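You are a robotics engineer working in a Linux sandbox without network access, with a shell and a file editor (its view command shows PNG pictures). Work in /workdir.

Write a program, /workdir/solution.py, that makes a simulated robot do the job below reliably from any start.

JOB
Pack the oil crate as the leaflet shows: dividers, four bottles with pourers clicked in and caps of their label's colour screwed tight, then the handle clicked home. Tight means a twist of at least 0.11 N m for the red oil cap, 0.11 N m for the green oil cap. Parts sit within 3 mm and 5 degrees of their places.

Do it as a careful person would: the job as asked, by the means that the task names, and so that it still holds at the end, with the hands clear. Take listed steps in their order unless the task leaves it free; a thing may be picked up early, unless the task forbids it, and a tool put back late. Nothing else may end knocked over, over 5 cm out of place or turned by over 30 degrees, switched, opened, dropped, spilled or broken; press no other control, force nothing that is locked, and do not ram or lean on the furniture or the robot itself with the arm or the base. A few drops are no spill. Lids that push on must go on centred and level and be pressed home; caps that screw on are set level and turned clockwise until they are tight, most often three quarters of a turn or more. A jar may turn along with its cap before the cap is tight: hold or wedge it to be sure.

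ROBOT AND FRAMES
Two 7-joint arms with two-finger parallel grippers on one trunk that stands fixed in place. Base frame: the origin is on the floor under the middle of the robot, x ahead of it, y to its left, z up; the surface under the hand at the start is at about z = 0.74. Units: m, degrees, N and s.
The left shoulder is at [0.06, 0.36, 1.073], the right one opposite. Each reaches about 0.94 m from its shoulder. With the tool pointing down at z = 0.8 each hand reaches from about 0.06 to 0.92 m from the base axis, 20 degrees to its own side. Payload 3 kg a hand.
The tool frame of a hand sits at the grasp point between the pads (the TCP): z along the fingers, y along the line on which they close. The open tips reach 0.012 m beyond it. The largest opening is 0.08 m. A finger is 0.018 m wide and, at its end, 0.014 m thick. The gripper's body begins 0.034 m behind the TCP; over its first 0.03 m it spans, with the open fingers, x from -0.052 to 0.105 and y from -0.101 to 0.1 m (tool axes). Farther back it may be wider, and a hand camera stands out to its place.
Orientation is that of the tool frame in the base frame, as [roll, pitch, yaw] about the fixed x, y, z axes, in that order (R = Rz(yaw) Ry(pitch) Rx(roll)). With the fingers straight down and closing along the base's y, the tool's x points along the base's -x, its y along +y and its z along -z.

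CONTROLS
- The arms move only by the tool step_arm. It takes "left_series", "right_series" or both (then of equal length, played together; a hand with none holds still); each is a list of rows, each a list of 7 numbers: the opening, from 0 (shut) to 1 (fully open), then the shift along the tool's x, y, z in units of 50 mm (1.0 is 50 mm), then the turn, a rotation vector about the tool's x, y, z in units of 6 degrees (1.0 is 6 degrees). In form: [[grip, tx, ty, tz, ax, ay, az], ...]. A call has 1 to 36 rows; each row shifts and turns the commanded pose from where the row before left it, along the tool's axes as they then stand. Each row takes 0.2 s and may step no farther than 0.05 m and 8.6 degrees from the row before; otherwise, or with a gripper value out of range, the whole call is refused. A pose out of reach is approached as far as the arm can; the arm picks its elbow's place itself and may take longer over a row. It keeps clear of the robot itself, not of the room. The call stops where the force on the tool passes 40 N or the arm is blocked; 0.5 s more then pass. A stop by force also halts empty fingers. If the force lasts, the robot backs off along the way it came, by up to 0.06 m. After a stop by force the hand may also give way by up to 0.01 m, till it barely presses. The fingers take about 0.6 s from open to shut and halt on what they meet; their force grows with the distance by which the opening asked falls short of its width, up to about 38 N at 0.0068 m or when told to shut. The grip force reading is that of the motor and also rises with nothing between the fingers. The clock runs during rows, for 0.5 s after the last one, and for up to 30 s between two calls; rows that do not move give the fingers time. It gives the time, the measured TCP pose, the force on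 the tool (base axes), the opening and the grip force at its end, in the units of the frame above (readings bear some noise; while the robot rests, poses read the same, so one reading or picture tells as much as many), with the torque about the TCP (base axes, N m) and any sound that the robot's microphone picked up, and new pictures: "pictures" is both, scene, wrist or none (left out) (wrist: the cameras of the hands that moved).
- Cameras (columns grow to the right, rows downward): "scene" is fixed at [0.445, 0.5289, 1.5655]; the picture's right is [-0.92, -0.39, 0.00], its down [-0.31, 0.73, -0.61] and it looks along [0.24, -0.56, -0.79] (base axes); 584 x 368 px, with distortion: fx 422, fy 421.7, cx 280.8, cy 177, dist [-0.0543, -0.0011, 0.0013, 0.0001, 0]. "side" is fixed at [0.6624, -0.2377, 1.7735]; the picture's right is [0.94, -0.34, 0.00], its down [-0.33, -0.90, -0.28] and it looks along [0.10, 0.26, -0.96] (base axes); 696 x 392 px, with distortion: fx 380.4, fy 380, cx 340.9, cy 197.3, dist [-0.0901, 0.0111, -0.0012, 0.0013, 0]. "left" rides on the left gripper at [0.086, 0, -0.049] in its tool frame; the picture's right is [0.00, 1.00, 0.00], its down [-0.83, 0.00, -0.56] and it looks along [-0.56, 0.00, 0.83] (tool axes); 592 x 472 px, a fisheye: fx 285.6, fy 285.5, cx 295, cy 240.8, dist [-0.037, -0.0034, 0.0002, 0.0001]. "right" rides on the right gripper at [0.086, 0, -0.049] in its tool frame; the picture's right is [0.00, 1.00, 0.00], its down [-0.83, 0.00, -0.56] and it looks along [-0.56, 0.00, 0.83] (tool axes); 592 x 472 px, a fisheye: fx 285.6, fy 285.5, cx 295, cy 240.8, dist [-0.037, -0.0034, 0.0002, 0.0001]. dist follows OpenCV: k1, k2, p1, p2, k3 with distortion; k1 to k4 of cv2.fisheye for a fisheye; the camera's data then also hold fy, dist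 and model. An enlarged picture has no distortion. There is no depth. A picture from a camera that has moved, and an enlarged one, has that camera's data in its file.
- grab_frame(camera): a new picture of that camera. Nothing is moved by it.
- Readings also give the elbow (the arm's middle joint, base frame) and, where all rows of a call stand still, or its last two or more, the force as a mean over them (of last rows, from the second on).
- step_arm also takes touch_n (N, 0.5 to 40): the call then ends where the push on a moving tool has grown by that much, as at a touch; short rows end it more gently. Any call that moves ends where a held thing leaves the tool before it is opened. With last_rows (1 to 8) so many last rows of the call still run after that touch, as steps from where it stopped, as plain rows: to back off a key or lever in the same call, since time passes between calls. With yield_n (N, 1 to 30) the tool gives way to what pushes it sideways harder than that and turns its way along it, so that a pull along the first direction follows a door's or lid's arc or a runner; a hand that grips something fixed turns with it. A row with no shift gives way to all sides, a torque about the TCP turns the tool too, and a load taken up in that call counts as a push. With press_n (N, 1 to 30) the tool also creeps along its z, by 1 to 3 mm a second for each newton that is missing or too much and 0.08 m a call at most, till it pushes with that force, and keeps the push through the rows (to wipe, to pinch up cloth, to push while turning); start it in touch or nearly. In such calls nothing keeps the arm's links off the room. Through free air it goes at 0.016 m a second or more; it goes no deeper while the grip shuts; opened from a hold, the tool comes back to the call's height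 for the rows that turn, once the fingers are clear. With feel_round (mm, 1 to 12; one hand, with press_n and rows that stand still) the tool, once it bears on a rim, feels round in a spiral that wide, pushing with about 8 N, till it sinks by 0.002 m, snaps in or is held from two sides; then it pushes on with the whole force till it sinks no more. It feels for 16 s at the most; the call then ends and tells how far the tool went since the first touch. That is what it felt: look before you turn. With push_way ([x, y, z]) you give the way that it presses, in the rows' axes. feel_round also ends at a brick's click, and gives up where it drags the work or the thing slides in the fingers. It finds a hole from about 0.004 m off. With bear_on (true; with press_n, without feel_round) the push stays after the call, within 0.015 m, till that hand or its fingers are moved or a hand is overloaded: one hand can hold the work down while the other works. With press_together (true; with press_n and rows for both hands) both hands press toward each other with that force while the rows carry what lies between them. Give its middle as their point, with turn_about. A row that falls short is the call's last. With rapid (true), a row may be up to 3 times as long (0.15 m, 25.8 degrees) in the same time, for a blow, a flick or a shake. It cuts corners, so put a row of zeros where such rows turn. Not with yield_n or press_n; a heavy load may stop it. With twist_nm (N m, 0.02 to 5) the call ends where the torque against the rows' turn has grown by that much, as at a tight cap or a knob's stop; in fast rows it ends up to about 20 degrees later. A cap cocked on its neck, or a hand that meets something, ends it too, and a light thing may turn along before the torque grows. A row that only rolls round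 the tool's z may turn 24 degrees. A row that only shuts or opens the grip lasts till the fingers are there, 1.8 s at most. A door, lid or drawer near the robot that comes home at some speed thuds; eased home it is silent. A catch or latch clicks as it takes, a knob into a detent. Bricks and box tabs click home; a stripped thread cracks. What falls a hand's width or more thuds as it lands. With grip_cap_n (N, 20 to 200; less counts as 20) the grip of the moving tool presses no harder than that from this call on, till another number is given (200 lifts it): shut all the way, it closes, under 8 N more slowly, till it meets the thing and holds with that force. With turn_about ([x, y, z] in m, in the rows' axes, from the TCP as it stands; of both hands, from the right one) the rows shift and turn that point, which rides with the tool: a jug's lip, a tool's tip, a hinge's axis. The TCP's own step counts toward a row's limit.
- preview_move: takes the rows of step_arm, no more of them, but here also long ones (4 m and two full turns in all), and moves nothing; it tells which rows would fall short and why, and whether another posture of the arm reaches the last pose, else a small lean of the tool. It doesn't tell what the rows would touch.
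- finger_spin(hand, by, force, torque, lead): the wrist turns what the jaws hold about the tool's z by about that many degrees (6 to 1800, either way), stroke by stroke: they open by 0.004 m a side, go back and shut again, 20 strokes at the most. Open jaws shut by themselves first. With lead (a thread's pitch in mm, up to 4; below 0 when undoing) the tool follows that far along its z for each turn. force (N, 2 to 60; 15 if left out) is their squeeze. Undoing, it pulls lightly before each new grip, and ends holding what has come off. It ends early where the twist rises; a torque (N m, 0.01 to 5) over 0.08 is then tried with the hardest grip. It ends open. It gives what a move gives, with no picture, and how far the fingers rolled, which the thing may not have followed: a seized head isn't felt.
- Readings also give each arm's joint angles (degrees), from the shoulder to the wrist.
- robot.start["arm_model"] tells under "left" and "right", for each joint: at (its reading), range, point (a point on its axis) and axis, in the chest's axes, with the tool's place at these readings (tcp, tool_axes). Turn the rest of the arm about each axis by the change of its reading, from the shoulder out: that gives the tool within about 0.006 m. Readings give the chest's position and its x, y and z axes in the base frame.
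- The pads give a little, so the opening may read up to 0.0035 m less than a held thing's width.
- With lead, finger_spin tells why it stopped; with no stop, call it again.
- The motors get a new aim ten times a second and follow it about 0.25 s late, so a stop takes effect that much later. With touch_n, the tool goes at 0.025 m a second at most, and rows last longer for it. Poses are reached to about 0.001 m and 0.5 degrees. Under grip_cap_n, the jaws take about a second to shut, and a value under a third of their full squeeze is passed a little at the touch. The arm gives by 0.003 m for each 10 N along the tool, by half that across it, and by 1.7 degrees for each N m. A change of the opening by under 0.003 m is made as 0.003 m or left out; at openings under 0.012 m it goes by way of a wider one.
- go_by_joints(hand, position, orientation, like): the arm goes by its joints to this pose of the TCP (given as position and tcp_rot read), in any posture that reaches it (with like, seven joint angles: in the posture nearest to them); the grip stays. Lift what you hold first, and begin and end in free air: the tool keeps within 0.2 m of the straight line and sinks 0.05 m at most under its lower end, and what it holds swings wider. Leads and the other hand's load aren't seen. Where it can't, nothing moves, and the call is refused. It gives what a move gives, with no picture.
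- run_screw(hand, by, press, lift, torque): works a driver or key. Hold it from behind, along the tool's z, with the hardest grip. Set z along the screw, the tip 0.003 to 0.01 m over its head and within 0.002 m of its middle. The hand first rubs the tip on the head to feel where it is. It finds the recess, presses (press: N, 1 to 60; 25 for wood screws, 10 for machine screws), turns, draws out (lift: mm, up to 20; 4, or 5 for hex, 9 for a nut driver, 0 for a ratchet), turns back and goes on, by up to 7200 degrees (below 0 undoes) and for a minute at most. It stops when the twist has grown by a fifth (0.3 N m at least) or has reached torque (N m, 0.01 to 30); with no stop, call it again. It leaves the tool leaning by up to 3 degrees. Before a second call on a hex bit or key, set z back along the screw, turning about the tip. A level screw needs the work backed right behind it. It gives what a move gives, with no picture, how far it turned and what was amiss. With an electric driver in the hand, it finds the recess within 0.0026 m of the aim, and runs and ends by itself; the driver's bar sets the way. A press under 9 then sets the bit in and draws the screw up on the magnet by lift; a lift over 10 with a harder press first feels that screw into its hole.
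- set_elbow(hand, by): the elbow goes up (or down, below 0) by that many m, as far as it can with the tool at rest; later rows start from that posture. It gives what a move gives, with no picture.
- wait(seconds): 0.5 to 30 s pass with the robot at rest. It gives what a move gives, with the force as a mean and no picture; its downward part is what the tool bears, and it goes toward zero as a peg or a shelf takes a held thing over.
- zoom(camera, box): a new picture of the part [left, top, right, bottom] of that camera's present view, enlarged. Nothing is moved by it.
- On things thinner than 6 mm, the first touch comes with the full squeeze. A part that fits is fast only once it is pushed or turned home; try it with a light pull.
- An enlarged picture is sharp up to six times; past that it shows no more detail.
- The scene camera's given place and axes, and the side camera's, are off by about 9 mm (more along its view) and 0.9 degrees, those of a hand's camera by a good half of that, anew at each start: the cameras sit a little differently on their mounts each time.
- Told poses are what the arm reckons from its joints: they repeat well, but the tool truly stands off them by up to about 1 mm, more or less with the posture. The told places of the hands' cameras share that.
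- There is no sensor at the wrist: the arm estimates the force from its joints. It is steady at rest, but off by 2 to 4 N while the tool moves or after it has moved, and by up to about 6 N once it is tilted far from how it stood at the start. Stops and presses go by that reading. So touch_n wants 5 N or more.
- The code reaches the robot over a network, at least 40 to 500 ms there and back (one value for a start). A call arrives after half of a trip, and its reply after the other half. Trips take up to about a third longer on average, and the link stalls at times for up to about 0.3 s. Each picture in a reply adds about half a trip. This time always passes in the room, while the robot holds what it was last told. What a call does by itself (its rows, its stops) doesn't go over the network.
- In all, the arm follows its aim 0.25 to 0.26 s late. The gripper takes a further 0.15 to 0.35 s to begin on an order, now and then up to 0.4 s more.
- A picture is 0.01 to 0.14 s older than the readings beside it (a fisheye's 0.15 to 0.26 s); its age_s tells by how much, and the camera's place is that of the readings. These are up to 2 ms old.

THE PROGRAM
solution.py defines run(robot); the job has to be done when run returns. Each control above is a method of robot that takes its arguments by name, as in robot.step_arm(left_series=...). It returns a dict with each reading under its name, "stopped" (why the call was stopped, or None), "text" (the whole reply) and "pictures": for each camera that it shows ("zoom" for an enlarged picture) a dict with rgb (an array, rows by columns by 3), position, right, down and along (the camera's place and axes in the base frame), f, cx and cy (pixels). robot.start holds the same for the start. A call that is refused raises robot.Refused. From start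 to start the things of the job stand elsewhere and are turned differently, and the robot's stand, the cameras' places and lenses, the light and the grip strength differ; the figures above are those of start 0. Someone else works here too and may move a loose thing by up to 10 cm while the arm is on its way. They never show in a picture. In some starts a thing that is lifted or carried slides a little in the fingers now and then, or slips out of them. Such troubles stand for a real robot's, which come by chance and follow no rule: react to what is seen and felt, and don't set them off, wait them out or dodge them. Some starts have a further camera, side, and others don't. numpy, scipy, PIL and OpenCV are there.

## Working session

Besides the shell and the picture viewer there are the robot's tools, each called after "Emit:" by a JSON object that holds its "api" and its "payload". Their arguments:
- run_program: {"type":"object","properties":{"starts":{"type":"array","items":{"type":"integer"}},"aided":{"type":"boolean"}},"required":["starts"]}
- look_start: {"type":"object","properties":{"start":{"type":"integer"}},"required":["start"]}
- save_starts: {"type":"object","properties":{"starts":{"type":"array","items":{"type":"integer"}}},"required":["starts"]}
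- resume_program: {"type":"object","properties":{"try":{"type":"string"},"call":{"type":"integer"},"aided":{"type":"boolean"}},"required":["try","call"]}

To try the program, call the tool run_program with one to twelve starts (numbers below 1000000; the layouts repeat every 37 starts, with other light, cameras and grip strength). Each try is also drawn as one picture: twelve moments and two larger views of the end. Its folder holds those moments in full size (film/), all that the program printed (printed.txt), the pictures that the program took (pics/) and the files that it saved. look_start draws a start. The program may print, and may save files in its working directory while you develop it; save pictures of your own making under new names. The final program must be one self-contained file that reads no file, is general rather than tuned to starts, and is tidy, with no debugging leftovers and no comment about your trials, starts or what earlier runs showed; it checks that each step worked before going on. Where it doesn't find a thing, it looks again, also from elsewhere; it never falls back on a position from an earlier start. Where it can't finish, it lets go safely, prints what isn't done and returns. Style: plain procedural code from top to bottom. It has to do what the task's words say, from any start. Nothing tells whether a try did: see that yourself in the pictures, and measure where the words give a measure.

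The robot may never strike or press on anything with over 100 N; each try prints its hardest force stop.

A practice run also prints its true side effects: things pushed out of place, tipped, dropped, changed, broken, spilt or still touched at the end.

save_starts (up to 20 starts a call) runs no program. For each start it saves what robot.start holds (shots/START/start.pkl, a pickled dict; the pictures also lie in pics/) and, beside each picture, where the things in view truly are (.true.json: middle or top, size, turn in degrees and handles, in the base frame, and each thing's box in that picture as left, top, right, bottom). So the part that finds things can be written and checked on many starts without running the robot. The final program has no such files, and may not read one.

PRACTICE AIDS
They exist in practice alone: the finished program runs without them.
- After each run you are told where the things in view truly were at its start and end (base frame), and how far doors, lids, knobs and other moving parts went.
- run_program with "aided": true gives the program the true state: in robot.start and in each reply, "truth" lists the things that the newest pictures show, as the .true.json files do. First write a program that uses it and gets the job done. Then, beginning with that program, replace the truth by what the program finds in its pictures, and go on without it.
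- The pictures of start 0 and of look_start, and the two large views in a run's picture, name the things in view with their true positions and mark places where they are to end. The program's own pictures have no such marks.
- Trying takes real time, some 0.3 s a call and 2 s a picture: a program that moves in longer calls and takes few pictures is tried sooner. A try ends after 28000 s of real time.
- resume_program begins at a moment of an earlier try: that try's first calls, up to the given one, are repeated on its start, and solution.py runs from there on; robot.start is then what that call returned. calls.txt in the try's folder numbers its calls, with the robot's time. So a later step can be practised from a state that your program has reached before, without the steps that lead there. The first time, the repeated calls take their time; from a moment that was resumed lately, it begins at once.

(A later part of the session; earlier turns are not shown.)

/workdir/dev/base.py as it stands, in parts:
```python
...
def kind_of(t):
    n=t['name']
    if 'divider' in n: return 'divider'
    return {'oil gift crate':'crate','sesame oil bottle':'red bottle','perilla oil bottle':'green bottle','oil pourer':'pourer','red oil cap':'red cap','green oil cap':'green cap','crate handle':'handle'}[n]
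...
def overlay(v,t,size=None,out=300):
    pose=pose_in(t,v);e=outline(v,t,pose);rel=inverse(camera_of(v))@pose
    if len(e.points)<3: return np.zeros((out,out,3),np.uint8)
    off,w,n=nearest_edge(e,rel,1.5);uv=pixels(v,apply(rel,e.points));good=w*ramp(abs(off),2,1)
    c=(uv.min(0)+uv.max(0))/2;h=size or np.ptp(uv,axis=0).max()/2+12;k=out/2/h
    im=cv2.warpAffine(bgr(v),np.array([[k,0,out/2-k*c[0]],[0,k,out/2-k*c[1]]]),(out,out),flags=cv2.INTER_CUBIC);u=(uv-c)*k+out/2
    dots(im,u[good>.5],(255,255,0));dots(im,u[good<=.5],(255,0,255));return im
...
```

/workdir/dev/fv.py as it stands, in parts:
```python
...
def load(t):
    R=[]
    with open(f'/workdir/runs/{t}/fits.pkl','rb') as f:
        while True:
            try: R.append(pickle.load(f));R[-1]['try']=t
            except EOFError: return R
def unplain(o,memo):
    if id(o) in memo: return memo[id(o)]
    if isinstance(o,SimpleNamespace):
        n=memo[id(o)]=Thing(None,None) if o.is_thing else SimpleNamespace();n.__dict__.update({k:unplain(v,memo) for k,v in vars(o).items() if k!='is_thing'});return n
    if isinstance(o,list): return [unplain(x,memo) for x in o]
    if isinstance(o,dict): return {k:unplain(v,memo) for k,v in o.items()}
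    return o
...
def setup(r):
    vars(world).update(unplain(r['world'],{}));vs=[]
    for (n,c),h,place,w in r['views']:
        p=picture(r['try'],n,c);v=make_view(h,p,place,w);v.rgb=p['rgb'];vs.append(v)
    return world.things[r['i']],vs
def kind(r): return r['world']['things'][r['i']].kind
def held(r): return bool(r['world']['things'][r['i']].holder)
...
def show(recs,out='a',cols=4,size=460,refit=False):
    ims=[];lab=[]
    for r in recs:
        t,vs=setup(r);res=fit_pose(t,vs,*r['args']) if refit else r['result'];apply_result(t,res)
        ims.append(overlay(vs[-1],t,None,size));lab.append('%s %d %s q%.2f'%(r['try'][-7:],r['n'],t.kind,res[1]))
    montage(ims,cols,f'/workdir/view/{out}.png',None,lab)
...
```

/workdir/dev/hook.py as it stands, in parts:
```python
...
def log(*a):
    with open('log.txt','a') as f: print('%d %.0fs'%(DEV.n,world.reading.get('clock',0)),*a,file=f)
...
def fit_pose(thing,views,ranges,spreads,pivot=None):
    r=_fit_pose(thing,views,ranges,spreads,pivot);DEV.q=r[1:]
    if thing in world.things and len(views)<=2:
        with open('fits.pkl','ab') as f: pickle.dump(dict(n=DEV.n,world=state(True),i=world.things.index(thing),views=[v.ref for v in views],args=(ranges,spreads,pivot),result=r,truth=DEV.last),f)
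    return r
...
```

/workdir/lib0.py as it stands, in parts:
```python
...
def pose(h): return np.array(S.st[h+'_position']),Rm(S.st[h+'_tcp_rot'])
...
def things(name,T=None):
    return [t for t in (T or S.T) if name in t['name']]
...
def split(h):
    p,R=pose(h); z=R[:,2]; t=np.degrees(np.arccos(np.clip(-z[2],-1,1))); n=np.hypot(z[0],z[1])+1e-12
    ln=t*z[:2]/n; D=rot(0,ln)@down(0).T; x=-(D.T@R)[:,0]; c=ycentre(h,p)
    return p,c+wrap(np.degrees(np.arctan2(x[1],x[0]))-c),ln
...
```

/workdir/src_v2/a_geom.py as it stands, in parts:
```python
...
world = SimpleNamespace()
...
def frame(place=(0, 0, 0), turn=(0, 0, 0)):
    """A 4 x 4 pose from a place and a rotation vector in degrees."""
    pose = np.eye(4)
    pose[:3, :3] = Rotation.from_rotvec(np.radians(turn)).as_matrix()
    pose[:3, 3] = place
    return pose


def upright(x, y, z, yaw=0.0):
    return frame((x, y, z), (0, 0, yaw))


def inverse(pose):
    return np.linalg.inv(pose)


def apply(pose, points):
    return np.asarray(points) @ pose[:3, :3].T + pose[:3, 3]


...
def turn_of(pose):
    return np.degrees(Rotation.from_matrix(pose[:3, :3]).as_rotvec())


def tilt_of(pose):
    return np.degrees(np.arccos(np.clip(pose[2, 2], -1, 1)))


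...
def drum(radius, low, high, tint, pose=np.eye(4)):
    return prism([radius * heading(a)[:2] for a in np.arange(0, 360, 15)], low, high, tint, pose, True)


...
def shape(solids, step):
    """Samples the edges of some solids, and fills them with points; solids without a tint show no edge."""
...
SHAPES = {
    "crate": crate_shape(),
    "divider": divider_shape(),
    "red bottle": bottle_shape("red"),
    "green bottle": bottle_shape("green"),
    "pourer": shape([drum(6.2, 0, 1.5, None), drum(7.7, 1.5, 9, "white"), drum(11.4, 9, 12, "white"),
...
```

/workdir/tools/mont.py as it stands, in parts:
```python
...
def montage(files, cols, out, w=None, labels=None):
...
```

```bash
cd /workdir; python tools/sm.py 029 | sed 's/TROUBLE/T:/g; s/wiggles//g; s/ True//g' | cut -c1-1700
```

```text
029_start13 1084s: 43 grip divider q 0.69 n 246 change [ 2.3 -0. -1.1] [ 0.3 -3.5 0.2] err [0.1 1. 0.7] yaw -0.5 tilt 176.6/180 | 45 grip divider q 0.66 n 206 change [2.4 0.2 2.9] [ 0.2 3.3 -0.1] err [-0.3 4.8 -0.5] yaw 0.2 tilt 176.6/177 | 49 EASE divider False h 57.2  ['0.8537>0.1'] | 52 grip divider q 0.46 n 228 change [-2.4 -0.2 -3.3] [-0. -3.3 0.2] err [-0.2 1.3 0.3] yaw -0.5 tilt 177.1/180 | 65 EASE divider False h 24.5  ['0.8252>2.0', '0.8226>2.0', '0.8196 | 66 T: the divider won't go in | 73 EASE divider False h 2.6  ['0.7935>0.2'] | 98 EASE divider h 0.8  ['0.8509>2.0'] | 111 grip green bottle q 0.65 n 226 change [-0.9 -0. 3.6] [-0.8 -0.5 -1. ] err [-0.8 0.2 1.6] yaw -1.3 tilt 0.9/1 | 152 EASE red bottle False h 57.8  ['0.9266>0.4'] | 278 EASE red cap False h 16.5  [] | 283 EASE red cap False h 13.1  [] | 292 HOME red cap False [-1.7 -0.8 10.6] ([0.663, -0.053], -175.0 | 305 TRUTH crate None off by [-11. 11. 1.] tilt 0 | 325 TRUTH crate None off by [-12. -2. 0.] tilt 0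 | 339 EASE green cap False h 13.4  [] | 367 EASE green cap False h 12.5  [] | 376 HOME green cap False [ 1.2 -1.5 10.9] ([0.643, -0.051], 136. | 415 VERDICT 16 []
029_start14 961s: 302 EASE green cap False h 13.3  [] | 307 EASE green cap False h 16.0  [] | 347 VERDICT 15 []
029_start15 1013s: 9 TRUTH crate None off by [32. 63. 0.] tilt 0 | 9 T: the crate isn't where it was | 67 grip divider q 0.49 n 144 change [1.8 0.1 3.1] [0. 3.5 0. ] err [-3.1 1.9 -1.7] yaw -0.2 tilt 176.8/180 | 160 grip pourer q 0.39 n 232 change [-0.6 0.1 -0. ] [-0.7 3.4 -0. ] err [0.4 0.5 0.1] yaw 0.0 tilt 3.6/1 | 250 EASE green cap False h 16.2  [] | 305 TRUTH crate None off by [17. 5. 0.] tilt 0 | 318 EASE red cap False h 12.7  [] | 358 VERDICT 17 []
029_start16 1235s: 7 STOCK missing ['pourer'] [] | 12 STOCK missing ['pourer'] [] | 197 T: the pourer isn't where it was | 207 T: the pourer isn't where it was | 220 T: the arm was stopped: stopped in row 1 (right hand): the force on the tool passed its limit at 40 N (the readings are from after the stop); the | 237 grip pourer q 0.35 n 236 change [-0.5 0.1 -0. ] [ 0.9 -4.6 -0. ] err [ 0. 0.9 -0.3] yaw 0.0 tilt 5.0/6 | 243 EASE pourer False h 9.2  ['0.9001>0.0'] | 267 grip pourer q 0.48 n 226 change [-4.3 0.1 -0.5] [ -0.1 -11.4 0. ] err [ 0.8 -0.1 0.6] yaw 0.0 tilt 11.3/12 | 300 TRUTH crate None off by [ 7. -9. -1.] tilt 0 | 335 EASE red cap False h 16.4  [] | 338 grip red cap q 0.29 n 124 change [-0.3 0.1 0. ] [0. 3.3 0. ] err [-0.7 -0.4 1. ] yaw 0.0 tilt 3.3/1 | 340 EASE red cap False h 16.6  [] | 345 EASE red cap False h 16.7  [] | 350 EASE red cap False h 16.9  [] | 355 EASE red cap False h 17.1  [] | 360 EASE red cap False h 16.4  [] | 369 HOME red cap False [-1.7 0.4 10.3] ([0.621, -0.125], -9.0) | 415 EASE handle False h 32.8  [] | 424 EASE handle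 h 3.3  ['0.9482>1.7'] | 437 VERDICT 16 []
029_start17 1225s: 52 TRUTH crate None off by [ 45. -41. 0.] tilt 0 | 59 grip pourer q 0.29 n 236 change [ 0.9 -0.1 -0. ] [ -0.6 -11. 0.1] err [-0.1 0.6 -0.2] yaw 0.0 tilt 11.1/13 | 65 T: the crate isn't where it was | 100 EASE divider h 0.5  ['0.8509>3.7'] | 155 EASE green bottle h 1.8  ['0.9246>2.7'] | 226 grip pourer q 0.23 n 232 change [-1.2 0.2 0. ] [0.5 3.7 0. ] err [-0.4 1.6 -0.5] yaw 0.0 tilt 3.8/1 | 314 EASE red cap False h 16.6  [] | 319 EASE red cap False h 13.6  [] | 324 EASE red cap False h 13.5  [] | 329 EASE red cap False h 16.4  [] | 334 EASE red cap False h 12.5  [] | 337 grip red cap q 0.23 n 118 change [-0.7 -0.1 -0. ] [-0.3 7.4 -0. ] err [-1. 0. 0.8] yaw 0.0 tilt 7.5/6 | 339 EASE red cap False h 16.8  [] | 348 HOME red cap False [-2.4 -2. 10.8] ([0.601, -0.121], -106.0 | 374 EASE green cap False h 15.8  [] | 379 EASE green cap False h 16.1  [] | 384 EASE green cap False h 12.7  [] | 389 EASE green cap False h 15.9  [] | 394 EASE green cap False h 16.1  [] | 399 EASE green cap False h 16.0  [] | 451 EASE handle h 1.1  ['0.9481>3.8'] | 463 VERDICT 17 []
029_start18 944s: 7 STOCK missing [] [('pourer', [0.623, 0.402, 0.751], 112)] | 10 INSPECT pourer [0.623, 0.401, 0.751] q 0.45 err [-0.2 1.1 0.7] yaw 0.0 tilt 112.0/112 | 24 INSPECT pourer [0.586, 0.441, 0.751] q 0.43 err [ 0.4 0.8 -0.3] yaw 0.0 tilt 112.0/113 | 38 T: the pourer can't be made out | 45 STOCK missing [] [('pourer', [0.573, 0.44, 0.752], 70)] | 48 T: the pourer can't be made out | 55 STOCK missing [] [('pourer', [0.573, 0.44, 0.752], 70)] | 58 T: the pourer can't be made out | 65 STOCK missing [] [('pourer', [0.573, 0.439, 0.752], 70)] | 68 T: the pourer can't be made out | 75 STOCK missing [] [('pourer', [0.574, 0.439, 0.752], 70)] | 78 INSPECT pourer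 [0.574, 0.44, 0.752] q 0.27 err [-0. -0.1 0.6] yaw 0.0 tilt 70.0/64 | 87 grip pourer q 0.15 n 202 change [-1.3 0.2 -2.9] [0.5 6.3 0. ] err [-0. -0.2 0.8] yaw 0.0 tilt 19.8/21 | 92 INSPECT pourer [0.571, 0.434, 0.752] q 0.43 err [0.4 0.4 0.5] yaw 0.0 tilt 0.0/0 | 147 EASE divider False h 16.7  ['0.8221>2.0', '0.8196>2.4', '0.8164 | 163 EASE divider False h 22.5  ['0.8278>1.4', '0.8255>1.7', '0.8232 | 164 T: the divider won't go in | 170 EASE divider h -2.2  ['0.8035>1.6'] | 202 EASE divider False h 14.3  ['0.8202>2.3', '0.8169>1.9', '0.8138 | 218 EASE divider False h 17.3  ['0.8236>1.7', '0.8205>2.4', '0.8172 | 219 T: the divider won't go in | 225 EASE divider h -1.2  ['0.8025>1.2'] | 242 grip divider q 0.71 n 148 change [-3.3 -0.1 2.2] [-0.1 3.5 0. ] err [ 1.7 -0.8 -3.8] yaw 0.5 tilt 176.3/180 | 249 EASE divider False h 55.7  ['0.8545>0.2'] | 257 EASE divider False h 55.6  ['0.8542>0.1'] | 258 T: the divider won't go in | 295 EASE divider False h 16.5  ['0.8215>1.6', '0.8192>2.0', '0.8163 | 312 EASE divider Fa
029_start5 1011s: 23 EASE divider h 0.3  ['0.8521>1.9'] | 153 EASE pourer False h 9.8  ['0.9018>0.1'] | 160 EASE pourer False h 10.0  ['0.9018>0.0'] | 167 EASE pourer False h 10.0  ['0.9017>0.1'] | 174 EASE pourer False h 10.1  ['0.9018>0.1'] | 181 EASE pourer False h 10.0  ['0.9018>0.0'] | 188 EASE pourer False h 9.8  ['0.9017>-0.1'] | 189 T: the pourer won't go in | 252 T: the fingers didn't close well on the pourer | 266 T: the fingers didn't close well on the pourer | 280 T: the fingers didn't close well on the pourer | 294 T: the fingers didn't close well on the pourer | 308 T: the fingers didn't close well on the pourer | 332 EASE pourer False h 9.6  ['0.9013>0.0'] | 339 EASE pourer False h 9.4  ['0.9011>-0.1'] | 346 EASE pourer False h 9.4  ['0.9012>-0.1']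 | 353 EASE pourer False h 9.1  ['0.9011>0.1'] | 360 EASE pourer False h 9.3  ['0.9012>0.2'] | 367 EASE pourer False h 9.6  ['0.9013>-0.2'] | 368 T: the pourer won't go in | 397 EASE pourer False h 8.5  ['0.9007>0.1'] | 404 EASE pourer False h 8.5  ['0.9005>0.0'] | 411 EASE pourer False h 8.9  ['0.9005>0.0'] | 418 EASE pourer False h 9.0  ['0.9008>0.0'] | 425 EASE pourer False h 9.1  ['0.9006>-0.1'] | 432 EASE pourer False h 9.1  ['0.9007>-0.2'] | 433 T: the pourer won't go in | 446 VERDICT 15 ['red cap OUT', 'pourer OUT', 'red cap OUT', 'green cap OUT', 'green cap OUT', 'handle OUT']
029_start6 1539s: 7 STOCK missing [] [('pourer', [0.535, -0.021, 0.752], 70)] | 10 INSPECT pourer [0.536, -0.022, 0.751] q 0.27 err [-0.8 0.2 0.7] yaw 0.0 tilt 112.0/112 | 24 TRUTH pourer None off by [ 7. -11. -1.] tilt 113 | 25 INSPECT pourer [0.564, -0.103, 0.751] q 0.30 err [-0.3 -0.5 -0.3] yaw 0.0 tilt 112.0/113 | 39 T: the pourer can't be made out | 46 STOCK missing [] [('pourer', [0.559, -0.082, 0.752], 70)] | 49 T: the pourer can't be made out | 56 STOCK missing [] [('pourer', [0.558, -0.082, 0.752], 70)] | 59 INSPECT pourer [0.559, -0.083, 0.752] q 0.38 err [-0.5 -1. 0.6] yaw 0.0 tilt 70.0/63 | 68 grip pourer q 0.19 n 136 change [-2.3 0.1 1.5] [ 0. -12. -0.] err [3.1 4. 0.9] yaw 0.0 tilt 0.1/6 | 73 INSPECT pourer [0.563, -0.093, 0.752] q 0.33 err [-0.2 -0.4 0.5] yaw 0.0 tilt 0.0/0 | 118 TRUTH crate None off by [-65. -16. 0.] tilt 0 | 119 T: the crate isn't where it was | 258 grip pourer q 0.21 n 230 change [-0.4 0.1 -0. ] [-0.2 3.1 -0. ] err [ 0.2 0.2 -0.4] yaw 0.0 tilt 3.0/1 | 317 T: the hand met something on its way to the pourer | 330 T: the hand met something on its way to the pourer | 374 EASE red cap False h 11.8  [] | 421 EASE green cap False h 16.6  [] | 447 EASE red cap False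 h 15.9  [] | 452 EASE red cap False h 12.6  [] | 492 VERDICT 17 []
```

```bash
cd /workdir && cat > dev/t13.py <<'EOF'
"""cap attempts: the aim error at each attempt (truth), in tool axes, and its outcome"""
from fv import *
import re
def tru(r,kind,m):
    c=[x for x in r['truth'] if 'tray' not in x['name'] and kind_of(x)==kind]
    return min(c,key=lambda x:np.linalg.norm(x['centre']-m))
if __name__=='__main__':
  fam=sys.argv[1];rows=[]
  for tr in sys.argv[2:]:
    R=load(tr);L=open(f'/workdir/runs/{tr}/log.txt').read()
    E=[(int(a),b,float(c)) for a,b,c in re.findall(r'^(\d+) \d+s\s+EASE [a-z ]*'+fam+r' (\w+) h (\S+)',L,re.M)]
    last=-9
    for n,ok,h in E:
        m=max(r['n'] for r in R if r['n']<n and held(r));first=m-last>6;last=n
        g=[r for r in R if r['n']==m and held(r)][0];p=[r for r in R if r['n']==m and not held(r) and kind(r)!='crate']
        if not p: continue
        p=max(p,key=lambda r:r['result'][1]);t,vs=setup(g);T=vs[0].tool;Rm=T[:3,:3]
        P=T@g['result'][0];mid=apply(P,SHAPES[t.kind].middle);x=tru(g,t.kind,mid);e1=mid-x['centre']
        mid=apply(p['result'][0],SHAPES[kind(p)].middle);y=tru(p,kind(p),mid);e2=mid-y['centre']
        print(tr[-7:],n,ok,h,vs[0].hand[0],'first' if first else '     ','held',(e1@Rm*1e3).round(1),'t%.1f/%d q%.2f'%(tilt_of(P),x['tilt'],g['result'][1]),'seat',(e2@Rm*1e3).round(1),'q%.2f'%p['result'][1],'diff',((e1-e2)@Rm*1e3).round(1)) if first and len(sys.argv)<6 else 0
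        if first: rows.append(np.r_[e1@Rm*1e3,e2@Rm*1e3,(e1-e2)@Rm*1e3,ok=='True'])
  v=np.array(rows);print(len(v),v.mean(0).round(2),v.std(0).round(2),sep='\n')
EOF
cd dev; python t13.py cap 029_start13 029_start16 029_start17; python t13.py cap 029_start{6,13,14,15,16,17};python t13.py pourer 029_start{6,13,14,15,16,17}
```

```text
start13 278 False 16.5 r first held [ 1.4 -0.5 -0.3] t0.2/1 q0.68 seat [ 0.3 -1.   1.1] q0.79 diff [ 1.1  0.5 -1.4]
start13 318 True 10.1 r first held [ 1.2  0.  -0.2] t0.5/1 q0.68 seat [1.  0.2 0.8] q0.77 diff [ 0.2 -0.2 -0.9]
start13 339 False 13.4 l first held [-0.7 -0.2 -0. ] t0.2/1 q0.77 seat [-2.3 -0.1  1.6] q0.78 diff [ 1.6 -0.2 -1.6]
start13 367 False 12.5 r first held [ 1.2  0.2 -0.6] t0.2/0 q0.58 seat [-0.4 -0.5  0.9] q0.76 diff [ 1.5  0.7 -1.4]
start16 292 True 10.0 l first held [ 0.8  1.  -1.9] t0.1/0 q0.88 seat [-0.3  1.1 -0.2] q0.82 diff [ 1.1 -0.2 -1.7]
start16 313 True 10.5 l first held [ 0.1  0.5 -2. ] t0.2/0 q0.85 seat [-1.5  1.2  0.2] q0.80 diff [ 1.6 -0.6 -2.2]
start16 335 False 16.4 r first held [ 1.2 -0.6 -0.8] t0.1/3 q0.62 seat [ 0.2 -0.4  1.3] q0.72 diff [ 1.  -0.3 -2.1]
start16 395 True 10.1 r first held [-0.2 -0.3  0.2] t0.2/0 q0.67 seat [-0.8 -1.   1.8] q0.76 diff [ 0.5  0.7 -1.6]
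start17 293 True 9.9 r first held [ 0.5  0.9 -0.4] t0.1/0 q0.75 seat [-0.1  0.4  0.4] q0.77 diff [ 0.6  0.5 -0.9]
start17 314 False 16.6 r first held [ 1.4  0.7 -0.6] t0.2/0 q0.72 seat [-0.9  0.3  1.3] q0.72 diff [ 2.3  0.4 -1.9]
start17 374 False 15.8 r first held [ 0.8  0.8 -0.8] t0.3/0 q0.77 seat [-1.3  0.5  0.4] q0.61 diff [ 2.1  0.3 -1.2]
start17 426 True 9.4 l first held [ 1.3 -0.   0.6] t0.1/1 q0.73 seat [0.5 0.4 1.4] q0.77 diff [ 0.8 -0.4 -0.8]
12
[ 0.74  0.2  -0.56 -0.46  0.1   0.92  1.2   0.1  -1.48  0.5 ]
[0.66 0.54 0.73 0.9  0.68 0.59 0.61 0.43 0.44 0.5 ]
24
[ 0.59  0.21 -0.52 -0.62  0.21  1.02  1.21 -0.   -1.54  0.5 ]
[0.67 0.45 0.65 0.76 0.57 0.47 0.61 0.42 0.43 0.5 ]
24
[-0.04  0.01 -0.01  0.24 -0.09  0.57 -0.28  0.1  -0.58  0.96]
[0.84 0.58 0.58 0.59 0.77 0.4  0.83 0.5  0.65 0.2 ]
```

```bash
cd /workdir && cat > dev/t14.py <<'EOF'
from t13 import *
fam=sys.argv[1];D=[]
for tr in sys.argv[2:]:
    R=load(tr);L=open(f'/workdir/runs/{tr}/log.txt').read()
    last=-9
    for n in map(int,re.findall(r'^(\d+) \d+s\s+EASE [a-z ]*'+fam,L,re.M)):
        m=max(r['n'] for r in R if r['n']<n and held(r));first=m-last>6;last=n
        if not first: continue
        g=[r for r in R if r['n']==m and held(r)][0];p=[r for r in R if r['n']==m and not held(r) and kind(r)!='crate'][0]
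        t,vs=setup(g);T=vs[0].tool;Rm=T[:3,:3];a=[];b=[]
        for z in (1e-4,3e-4,1e-3):
            sp=np.array(g['args'][1]);sp[2]=z
            mid=apply(T@fit_pose(t,vs,g['args'][0],sp,np.eye(4))[0],SHAPES[t.kind].middle);a.append((mid-tru(g,t.kind,mid)['centre'])@Rm*1e3)
        t,vs=setup(p)
        for z in (1e-4,3e-4,1e-3):
            sp=np.array(p['args'][1]);sp[2]=z
            mid=apply(fit_pose(t,vs,p['args'][0],sp,p['args'][2])[0],SHAPES[t.kind].middle);b.append((mid-tru(p,t.kind,mid)['centre'])@Rm*1e3)
        D.append((a,b))
D=np.array(D)
for i in range(3): print('held',i,D[:,0,i].mean(0),D[:,0,i].std(0),' seat',D[:,1,i].mean(0),D[:,1,i].std(0))
for i in range(3):
    for j in range(3): d=D[:,0,i]-D[:,1,j];print(i,j,d.mean(0),d.std(0))
EOF
cd dev; python t14.py cap 029_start{6,13,14,15,16,17};python t14.py pourer 029_start{6,13,14,15,16,17}; grep -A4 "TAKE.*cap" ../runs/029_start16/log.txt | grep -v width| cut -c1-150 | head -12
```

```text
held 0 [ 0.588  0.206 -0.523] [0.671 0.451 0.647]  seat [-0.619  0.208  1.016] [0.764 0.574 0.47 ]
held 1 [ 0.677  0.203 -0.597] [0.621 0.452 0.608]  seat [-0.585  0.209  0.975] [0.753 0.573 0.454]
held 2 [ 0.766  0.2   -0.667] [0.597 0.454 0.613]  seat [-0.318  0.216  0.627] [0.761 0.572 0.605]
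0 0 [ 1.207 -0.002 -1.539] [0.614 0.418 0.427]
0 1 [ 1.174 -0.003 -1.497] [0.604 0.418 0.432]
0 2 [ 0.906 -0.011 -1.15 ] [0.604 0.418 0.673]
1 0 [ 1.296 -0.005 -1.614] [0.631 0.402 0.407]
1 1 [ 1.263 -0.006 -1.572] [0.619 0.402 0.41 ]
1 2 [ 0.996 -0.013 -1.225] [0.595 0.403 0.643]
2 0 [ 1.385 -0.008 -1.683] [0.667 0.394 0.429]
2 1 [ 1.352 -0.009 -1.641] [0.651 0.394 0.427]
2 2 [ 1.084 -0.017 -1.294] [0.596 0.394 0.626]
held 0 [-0.042  0.014 -0.015] [0.838 0.584 0.584]  seat [ 0.241 -0.092  0.565] [0.582 0.777 0.398]
held 1 [-0.01   0.012 -0.047] [0.688 0.583 0.503]  seat [ 0.244 -0.09   0.564] [0.597 0.777 0.406]
held 2 [ 0.062  0.011 -0.113] [0.503 0.585 0.414]  seat [ 0.204 -0.083  0.599] [0.732 0.775 0.625]
0 0 [-0.283  0.106 -0.58 ] [0.829 0.504 0.649]
0 1 [-0.286  0.104 -0.579] [0.814 0.504 0.653]
0 2 [-0.246  0.097 -0.614] [0.828 0.499 0.791]
1 0 [-0.251  0.104 -0.612] [0.716 0.502 0.555]
1 1 [-0.253  0.102 -0.611] [0.7   0.502 0.558]
1 2 [-0.214  0.095 -0.646] [0.722 0.497 0.712]
2 0 [-0.179  0.103 -0.678] [0.589 0.5   0.431]
2 1 [-0.182  0.101 -0.677] [0.572 0.499 0.433]
2 2 [-0.142  0.095 -0.712] [0.616 0.495 0.622]
280 631s TAKE left red cap [0.652, 0.06, 0.772] yaw -90 lean 0 -> seat [0.59, -0.147, 0.891] yaw -127 lean 0 cost 0.1
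281 636s     l  {} [0.6509, 0.0604, 0.8116] [-179.6, 0.2, 90.4] F [0.0, 0.3, 0.9] w 0.0475 ['stops so far: 1, the hardest at 40 N']
282 636s   locate red cap True q 0.72 n 68 moved [-0.  -1.2  0.2] err [ 1.2 -1.1  0.2] yaw 0.0 tilt 0.0/0
283 637s     l  {} [0.6516, 0.0604, 0.7998] [-179.6, 0.1, 90.4] F [-0.3, 0.5, 1.8] w 0.0475 ['stops so far: 1, the hardest at 40 N']
284 639s     l  {'touch_n': 8} [0.6509, 0.0593, 0.7715] [-179.6, 0.1, 90.4] F [-1.2, 0.0, 2.2] w 0.0475 ['stops so far: 1, the hardest at 40 N']
--
301 749s TAKE left green cap [0.622, 0.218, 0.772] yaw -60 lean 0 -> seat [0.653, -0.102, 0.892] yaw -53 lean 0 cost 0.2
302 755s     l  {} [0.6204, 0.2181, 0.8115] [-179.9, 0.2, 120.0] F [0.2, 2.3, 0.1] w 0.0475 ['stops so far: 1, the hardest at 40 N']
303 755s   locate green cap True q 0.73 n 68 moved [-0.2 -0.5  0.3] err [ 0.7 -0.4  0.3] yaw 0.0 tilt 0.0/0
304 756s     l  {} [0.6203, 0.2178, 0.7994] [-179.9, 0.1, 120.0] F [0.0, 1.3, 1.3] w 0.0475 ['stops so far: 1, the hardest at 40 N']
305 758s     l  {'touch_n': 8} [0.6203, 0.2171, 0.7717] [-179.9, 0.1, 120.0] F [-1.4, 1.5, 0.6] w 0.0475 ['stops so far: 1, the hardest at 40 N']
--
```

```bash
cd /workdir && cat > dev/t15.py <<'EOF'
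from t13 import *
S=[]
for tr in sys.argv[1:]:
    R=load(tr)
    H=[r for r in R if held(r) and 'cap' in kind(r) and r['args'][1][2]<5e-4 and tru(r,kind(r),r['world']['things'][r['i']].pose[:3,3])['tilt']<2]
    S+=H[::3][:5]
print(len(S))
import fv
C=[]
for r in S:
    t,vs=setup(r);C.append((r,vs))
def model(R,lo,hi,ch,R2):
    for c in('red','green'): SHAPES[c+' cap']=shape([drum(R,lo,hi-ch,c),drum(R2,hi-ch,hi,c)],0.004)
for m in [(16,0,30,1,15.2),(16.3,0,30,1,15.2),(15.7,0,30,1,15.2),(16,0,30.7,1,15.2),(16,0.7,30,1,15.2),(16,-.7,30,1,15.2),(16,0,30,1,15.7),(16,0,30,1.8,15.2),(16,0,29.3,1,15.2)]:
    model(*m);E=[]
    for r,vs in C:
        vars(world).update(unplain(r['world'],{}));t=world.things[r['i']];T=vs[0].tool
        g,q,n=fit_pose(t,vs,*r['args']);mid=apply(T@g,(0,0,.015));E.append(np.r_[(mid-tru(r,t.kind,mid)['centre'])@T[:3,:3]*1e3,q,turn_of(g@inverse(frame(turn=(0,180,0))@upright(0,0,0,0)))[0]*0+np.degrees(g[0,2])])
    E=np.array(E);print(m,E.mean(0),E.std(0))
t,vs=setup(S[0]);model(16,0,30,1,15.2);show(S[:20:5],refit=True)
EOF
cd dev; python t15.py 029_start{6,13,14,15,16,17}
```

```text
25
(16, 0, 30, 1, 15.2) [ 0.342  0.144 -0.423  0.668 -1.186] [0.728 0.344 0.657 0.098 2.829]
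(16.3, 0, 30, 1, 15.2) [ 0.044  0.155 -0.4    0.659 -0.9  ] [0.749 0.324 0.647 0.101 2.935]
(15.7, 0, 30, 1, 15.2) [ 0.645  0.136 -0.437  0.628 -1.269] [0.708 0.356 0.663 0.093 2.793]
(16, 0, 30.7, 1, 15.2) [ 0.881  0.18  -0.398  0.626 -0.235] [1.021 0.344 0.649 0.091 2.454]
(16, 0.7, 30, 1, 15.2) [ 0.812  0.162 -0.435  0.665 -1.674] [0.71  0.336 0.671 0.097 2.339]
(16, -0.7, 30, 1, 15.2) [ 0.011  0.118 -0.417  0.644 -0.957] [0.894 0.353 0.65  0.095 3.362]
(16, 0, 30, 1, 15.7) [ 0.396  0.151 -0.412  0.69  -1.944] [0.766 0.346 0.653 0.091 2.675]
(16, 0, 30, 1.8, 15.2) [ 0.349  0.14  -0.417  0.61  -0.951] [0.722 0.333 0.652 0.09  2.625]
(16, 0, 29.3, 1, 15.2) [ 0.201  0.148 -0.436  0.595 -2.317] [0.681 0.348 0.673 0.074 2.256]
```

View /workdir/view/a.png

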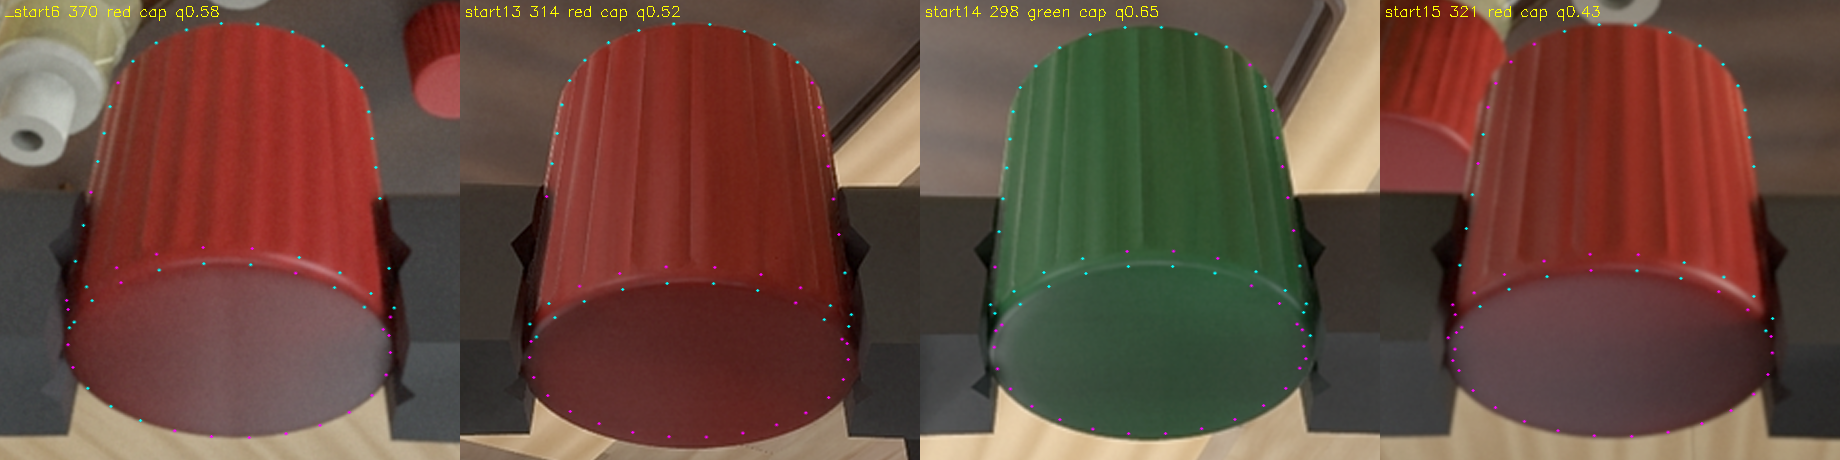

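```bash
cd /workdir && p(){ awk -v a=$2 -v b=$3 '$1>=a && $1<=b' runs/$1/log.txt | grep -v "{} \|locate crate True" | sed "s/, 'stops so far[^']*'//; s/'hand': '[a-z]*', //" | cut -c1-${4:-200}; }; p 029_start13 284 306; echo; p 029_start17 340 356; echo; grep -h "EASE.*cap True" runs/029*/log.txt | awk '{printf "%s ",$8}'; echo; grep -h "EASE.*pourer True" runs/029*/log.txt | awk '{printf "%s ",$7}'
```

```text
286 558s   grip red cap True q 0.20 n 124 change [-0.2  0.   0. ] [0.1 2.5 0. ] err [-0.6 -0.9  0.8] yaw 0.0 tilt 2.7/2
286 558s   locate pourer True q 0.79 n 198 moved [ 0.1  0.  -0. ] err [ 0.7 -0.7 -1. ] yaw 0.0 tilt 0.0/0
288 564s     r  {'touch_n': 6} [0.6883, -0.0238, 0.9007] [179.8, 2.7, -129.3] F [1.4, -0.4, 2.0] w 0.0313 ['stopped in row 13 (right hand): TOUCH']
288 564s   EASE red cap True h 10.2 wiggles []
292 568s   locate red cap True q 0.73 n 136 moved [-1.7 -0.8  0.4] err [-0.  -1.6  1. ] yaw 0.0 tilt 0.0/0
292 568s   HOME red cap False [-1.7 -0.8 10.6] ([0.663, -0.053], -175.0)
292 568s STATE stage 4 cpu 96
292 568s TAKE right red cap [0.687, -0.025, 0.901] yaw 50 lean 0 -> seat [0.689, -0.024, 0.89] yaw 50 lean 0 cost 0.0
294 570s   locate red cap True q 0.70 n 68 moved [ 0.2 -0.1  0.1] err [ 0.2 -1.7  1.1] yaw 0.0 tilt 0.0/0
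296 573s     r  {'touch_n': 8} [0.6878, -0.0246, 0.9017] [179.7, -0.2, -129.7] F [0.4, -0.5, 0.7] w 0.0483 []
297 575s   width 0.0313
298 576s     r  {'press_n': 5} [0.6874, -0.0241, 0.9014] [179.9, -0.1, -158.7] F [-1.5, -1.1, 5.3] w 0.0313 []
299 641s     r finger_spin {'by': 1500, 'force': 10, 'torque': 0.25, 'lead': 3} [0.6869, -0.0252, 0.894] [179.5, -0.2, 111.1] F [2.1, -0.2, 1.2] w 0.0486 ['fingers rolled: 990.0', 'strokes: 7']
300 668s     r finger_spin {'by': 600, 'force': 10, 'torque': 0.25, 'lead': 3} [0.6875, -0.0257, 0.893] [179.6, 0.3, -172.9] F [-0.4, -0.1, 0.3] w 0.0486 ['fingers rolled: 114.0', 'strokes: 3', 'stopp
305 674s TRUTH crate None off by [-11.  11.   1.] tilt 0
306 674s   locate red cap True q 0.73 n 136 moved [-1.2 -1.   1.4] err [-0.  -1.1  1.1] yaw 0.0 tilt 0.0/0
306 674s   HOME red cap True [-1.2 -1.   0. ] ([0.653, -0.043], 163.0)
306 674s STATE stage 4 cpu 96
306 674s TAKE right red cap [0.496, 0.192, 0.772] yaw 90 lean 0 -> seat [0.637, -0.01, 0.891] yaw 118 lean 0 cost 0.6

342 771s   grip red cap True q 0.74 n 114 change [0.4 0.  0. ] [-0.  -1.8  0. ] err [-1.1  0.   0.5] yaw 0.0 tilt 2.3/2
342 771s   locate pourer True q 0.80 n 202 moved [-0.1 -0.2  0. ] err [ 0.3  1.1 -0.9] yaw 0.0 tilt 0.0/0
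344 776s     r  {'touch_n': 6} [0.5679, -0.1388, 0.8995] [-178.8, 11.8, -150.9] F [3.1, -1.4, 3.2] w 0.0307 ['stopped in row 12 (right hand): TOUCH']
344 776s   EASE red cap True h 10.6 wiggles []
348 779s   locate red cap True q 0.75 n 134 moved [-2.4 -2.   0.6] err [-1.1  0.1  1.1] yaw 0.0 tilt 0.0/0
348 779s   HOME red cap False [-2.4 -2.  10.8] ([0.601, -0.121], -106.0)
348 779s STATE stage 4 cpu 100
348 779s TAKE right red cap [0.567, -0.14, 0.901] yaw 29 lean 0 -> seat [0.569, -0.138, 0.89] yaw 29 lean 0 cost 0.2
350 782s   locate red cap True q 0.70 n 68 moved [ 0.3  0.6 -0. ] err [-0.8  0.7  1.1] yaw 0.0 tilt 0.0/0
352 786s     r  {'touch_n': 8} [0.5666, -0.1395, 0.901] [-179.8, -0.1, -151.0] F [1.3, -0.1, 1.4] w 0.0477 []
353 788s   width 0.0304
354 789s     r  {'press_n': 5} [0.5664, -0.1395, 0.9007] [180.0, 0.1, -179.9] F [0.7, 1.2, 2.7] w 0.0304 []
355 853s     r finger_spin {'by': 1500, 'force': 10, 'torque': 0.25, 'lead': 3} [0.567, -0.1378, 0.8932] [-179.7, -0.5, 100.2] F [0.2, 0.4, 1.8] w 0.0477 ['fingers rolled: 980.0', 'strokes: 6']
356 879s     r finger_spin {'by': 600, 'force': 10, 'torque': 0.25, 'lead': 3} [0.5673, -0.1388, 0.8924] [179.9, -0.4, 177.1] F [2.3, -1.0, 1.6] w 0.0477 ['fingers rolled: 78.0', 'strokes: 3', 'stoppe

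10.2 10.1 10.2 9.8 9.7 10.2 10.1 10.2 10.4 9.5 10.1 10.0 10.0 10.5 11.0 10.1 9.9 10.6 9.9 9.4 10.3 10.1 10.2 10.3 
1.4 1.9 1.9 1.6 2.0 2.3 2.4 1.0 1.6 4.1 1.6 2.2 3.4 1.5 3.2 2.6 2.0 1.9 2.6 1.2 2.2 0.8 1.4 2.1 0.2 -0.1 1.7 2.3 2.9 2.4 
```

```bash
cd /workdir && cat > tools/p.sh <<'EOF'
#!/bin/bash
# p.sh TRY FROM TO [WIDTH] [GREP-V]
awk -v a=$2 -v b=$3 '$1>=a && $1<=b' /workdir/runs/$1/log.txt | grep -v "${5:-zzzz}" | grep -v "  {} .*stops so far" | sed "s/, 'stops so far[^']*'//; s/'hand': '[a-z]*', //; s/stopped in row [0-9]* ([a-z]* hand): //; s/  */ /g; s/'touch_n'/t/" | cut -c1-${4:-190}
EOF
chmod +x tools/p.sh; tools/p.sh 029_start18 112 164; echo;  tools/p.sh 029_start13 50 66
```

```text
114 417s grip divider True q 0.27 n 158 change [-1. 0.1 -0.3] [0.1 0. 0.1] err [0.9 0. 1.4] yaw -0.2 tilt 0.1/0
114 417s locate crate True q 0.81 n 373 moved [1. 0. 0.2] err [0. 0.4 0.3] yaw 0.1 tilt 0.0/0
116 422s grip divider True q 0.40 n 164 change [0. 0. 0.] [ 0. -0. 0.1] err [0.3 0. 1.7] yaw -0.2 tilt 0.1/0
116 422s locate crate True q 0.79 n 346 moved [0.1 0.1 0.2] err [0.2 0.5 0.5] yaw 0.1 tilt 0.0/0
118 427s l {t: 8} [0.6911, 0.0053, 0.857] [-180.0, 0.0, 43.9] F [1.3, 1.7, 1.0] w 0.0048 []
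121 434s l {t: 6} [0.691, 0.0056, 0.7958] [-180.0, 0.0, 43.9] F [0.5, 2.6, 1.9] w 0.0048 ['TOUCH']
121 434s EASE divider True h 0.5 wiggles []
125 438s locate crate True q 0.76 n 348 moved [-0.4 0.1 0.1] err [0.7 0.6 0.6] yaw -0.2 tilt 0.0/0
125 438s locate divider True q 0.72 n 152 moved [-0.8 -0.4 -0.2] err [-0. 0.2 0.4] yaw -0.2 tilt 0.0/0
125 438s HOME divider True [-0.8 -0.4 0. ] ([0.69, 0.004], 44.0)
125 438s STATE stage 1 cpu 85
125 438s TAKE left divider [0.841, 0.264, 0.792] yaw -90 lean 1 -> seat [0.671, 0.025, 0.796] yaw -46 lean 0 cost 2.3
126 443s locate divider True q 0.84 n 82 moved [ 0.5 -0.4 0. ] err [1. 0.3 0.1] yaw -0.0 tilt 179.7/180
128 447s l {t: 8} [0.84, 0.2637, 0.7919] [179.7, 0.0, 90.0] F [0.8, 2.4, 0.0] w 0.0224 []
129 449s width 0.0044
132 454s grip divider True q 0.75 n 148 change [-2.6 0. 1.4] [0. 1.9 0. ] err [ 1.4 -0.6 -2.6] yaw -0.1 tilt 177.9/180
132 454s locate crate True q 0.84 n 316 moved [ 0.3 0. -0.4] err [1. 0.6 0.3] yaw -0.2 tilt 0.0/0
134 457s grip divider True q 0.70 n 144 change [-1.5 -0.1 1.2] [-0.1 0.8 0. ] err [ 2. -1.5 -3.4] yaw -0.1 tilt 179.0/178
134 457s locate crate True q 0.81 n 313 moved [-0.1 -0.3 -0.5] err [ 0.9 0.3 -0.2] yaw -0.2 tilt 0.0/0
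136 461s l {t: 8} [0.6693, 0.0274, 0.8592] [-179.9, 2.7, 133.9] F [-0.6, 1.1, 1.6] w 0.0044 []
139 467s l {t: 6} [0.6689, 0.0269, 0.8222] [-179.9, 2.5, 133.9] F [0.7, 3.1, -1.3] w 0.0044 ['TOUCH']
142 475s l {t: 6} [0.6686, 0.0282, 0.8198] [179.9, 2.8, 133.9] F [-0.2, 3.8, 0.8] w 0.0044 ['TOUCH']
145 483s l {t: 6} [0.6683, 0.0265, 0.8167] [-179.8, 3.0, 133.9] F [1.1, 4.0, 1.3] w 0.0044 ['TOUCH']
147 490s EASE divider False h 16.7 wiggles ['0.8221>2.0', '0.8196>2.4', '0.8164>2.5']
150 494s grip divider True q 0.31 n 132 change [-1.4 -0.2 1.3] [-0.1 1.6 0.1] err [ 2.8 -3.1 -5.5] yaw -0.3 tilt 178.5/178
150 494s locate crate True q 0.83 n 311 moved [-1. 0.9 0.7] err [0.9 0.2 0.5] yaw -0.2 tilt 0.0/0
152 498s l {t: 8} [0.6671, 0.0293, 0.8617] [-179.9, 4.3, 134.0] F [0.4, 1.5, 1.2] w 0.0044 []
155 504s l {t: 6} [0.6672, 0.029, 0.8279] [-179.9, 4.2, 134.0] F [0.3, 3.3, 0.8] w 0.0044 ['TOUCH']
158 512s l {t: 6} [0.6664, 0.0294, 0.8254] [180.0, 4.2, 133.9] F [-0.6, 4.7, -2.8] w 0.0044 ['TOUCH']
161 520s l {t: 6} [0.6665, 0.0291, 0.8235] [-179.7, 4.3, 133.9] F [2.7, 4.0, -0.5] w 0.0044 ['TOUCH']
163 527s EASE divider False h 22.5 wiggles ['0.8278>1.4', '0.8255>1.7', '0.8232>1.7']
164 528s TROUBLE the divider won't go in

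52 132s grip divider True q 0.46 n 228 change [-2.4 -0.2 -3.3] [-0. -3.3 0.2] err [-0.2 1.3 0.3] yaw -0.5 tilt 177.1/180
52 132s locate crate True q 0.82 n 310 moved [0.1 0. 0. ] err [-0.3 0.2 -0.2] yaw -0.3 tilt 0.0/0
54 136s l {t: 8} [0.6629, -0.0829, 0.8563] [179.4, -3.5, 94.7] F [0.5, -0.4, 0.8] w 0.0048 []
57 141s l {t: 6} [0.6627, -0.0825, 0.8247] [179.5, -3.4, 94.7] F [-0.7, -0.3, -1.4] w 0.0048 ['TOUCH']
60 148s l {t: 6} [0.6634, -0.083, 0.8227] [179.7, -3.7, 94.7] F [0.8, -1.8, -3.2] w 0.0048 ['TOUCH']
63 156s l {t: 6} [0.6623, -0.0837, 0.8198] [179.4, -3.7, 95.3] F [0.2, -0.9, -1.2] w 0.0048 ['TOUCH']
65 162s EASE divider False h 24.5 wiggles ['0.8252>2.0', '0.8226>2.0', '0.8196>1.7']
66 163s TROUBLE the divider won't go in
```

```bash
cd /workdir/dev && cat > t16.py <<'EOF'
from fv import *
ims=[];lab=[]
for a in sys.argv[1:]:
    t,n=a.split(':');r=[r for r in load(t) if r['n']==int(n) and held(r)][0]
    th,vs=setup(r)
    for v in vs: ims.append(overlay(v,th,None,500));lab.append(a)
montage(ims,4,'/workdir/view/a.png',None,lab)
EOF
python t16.py 029_start18:132 029_start13:43 029_start18:114 029_start15:67
```

```text
(no output)
```

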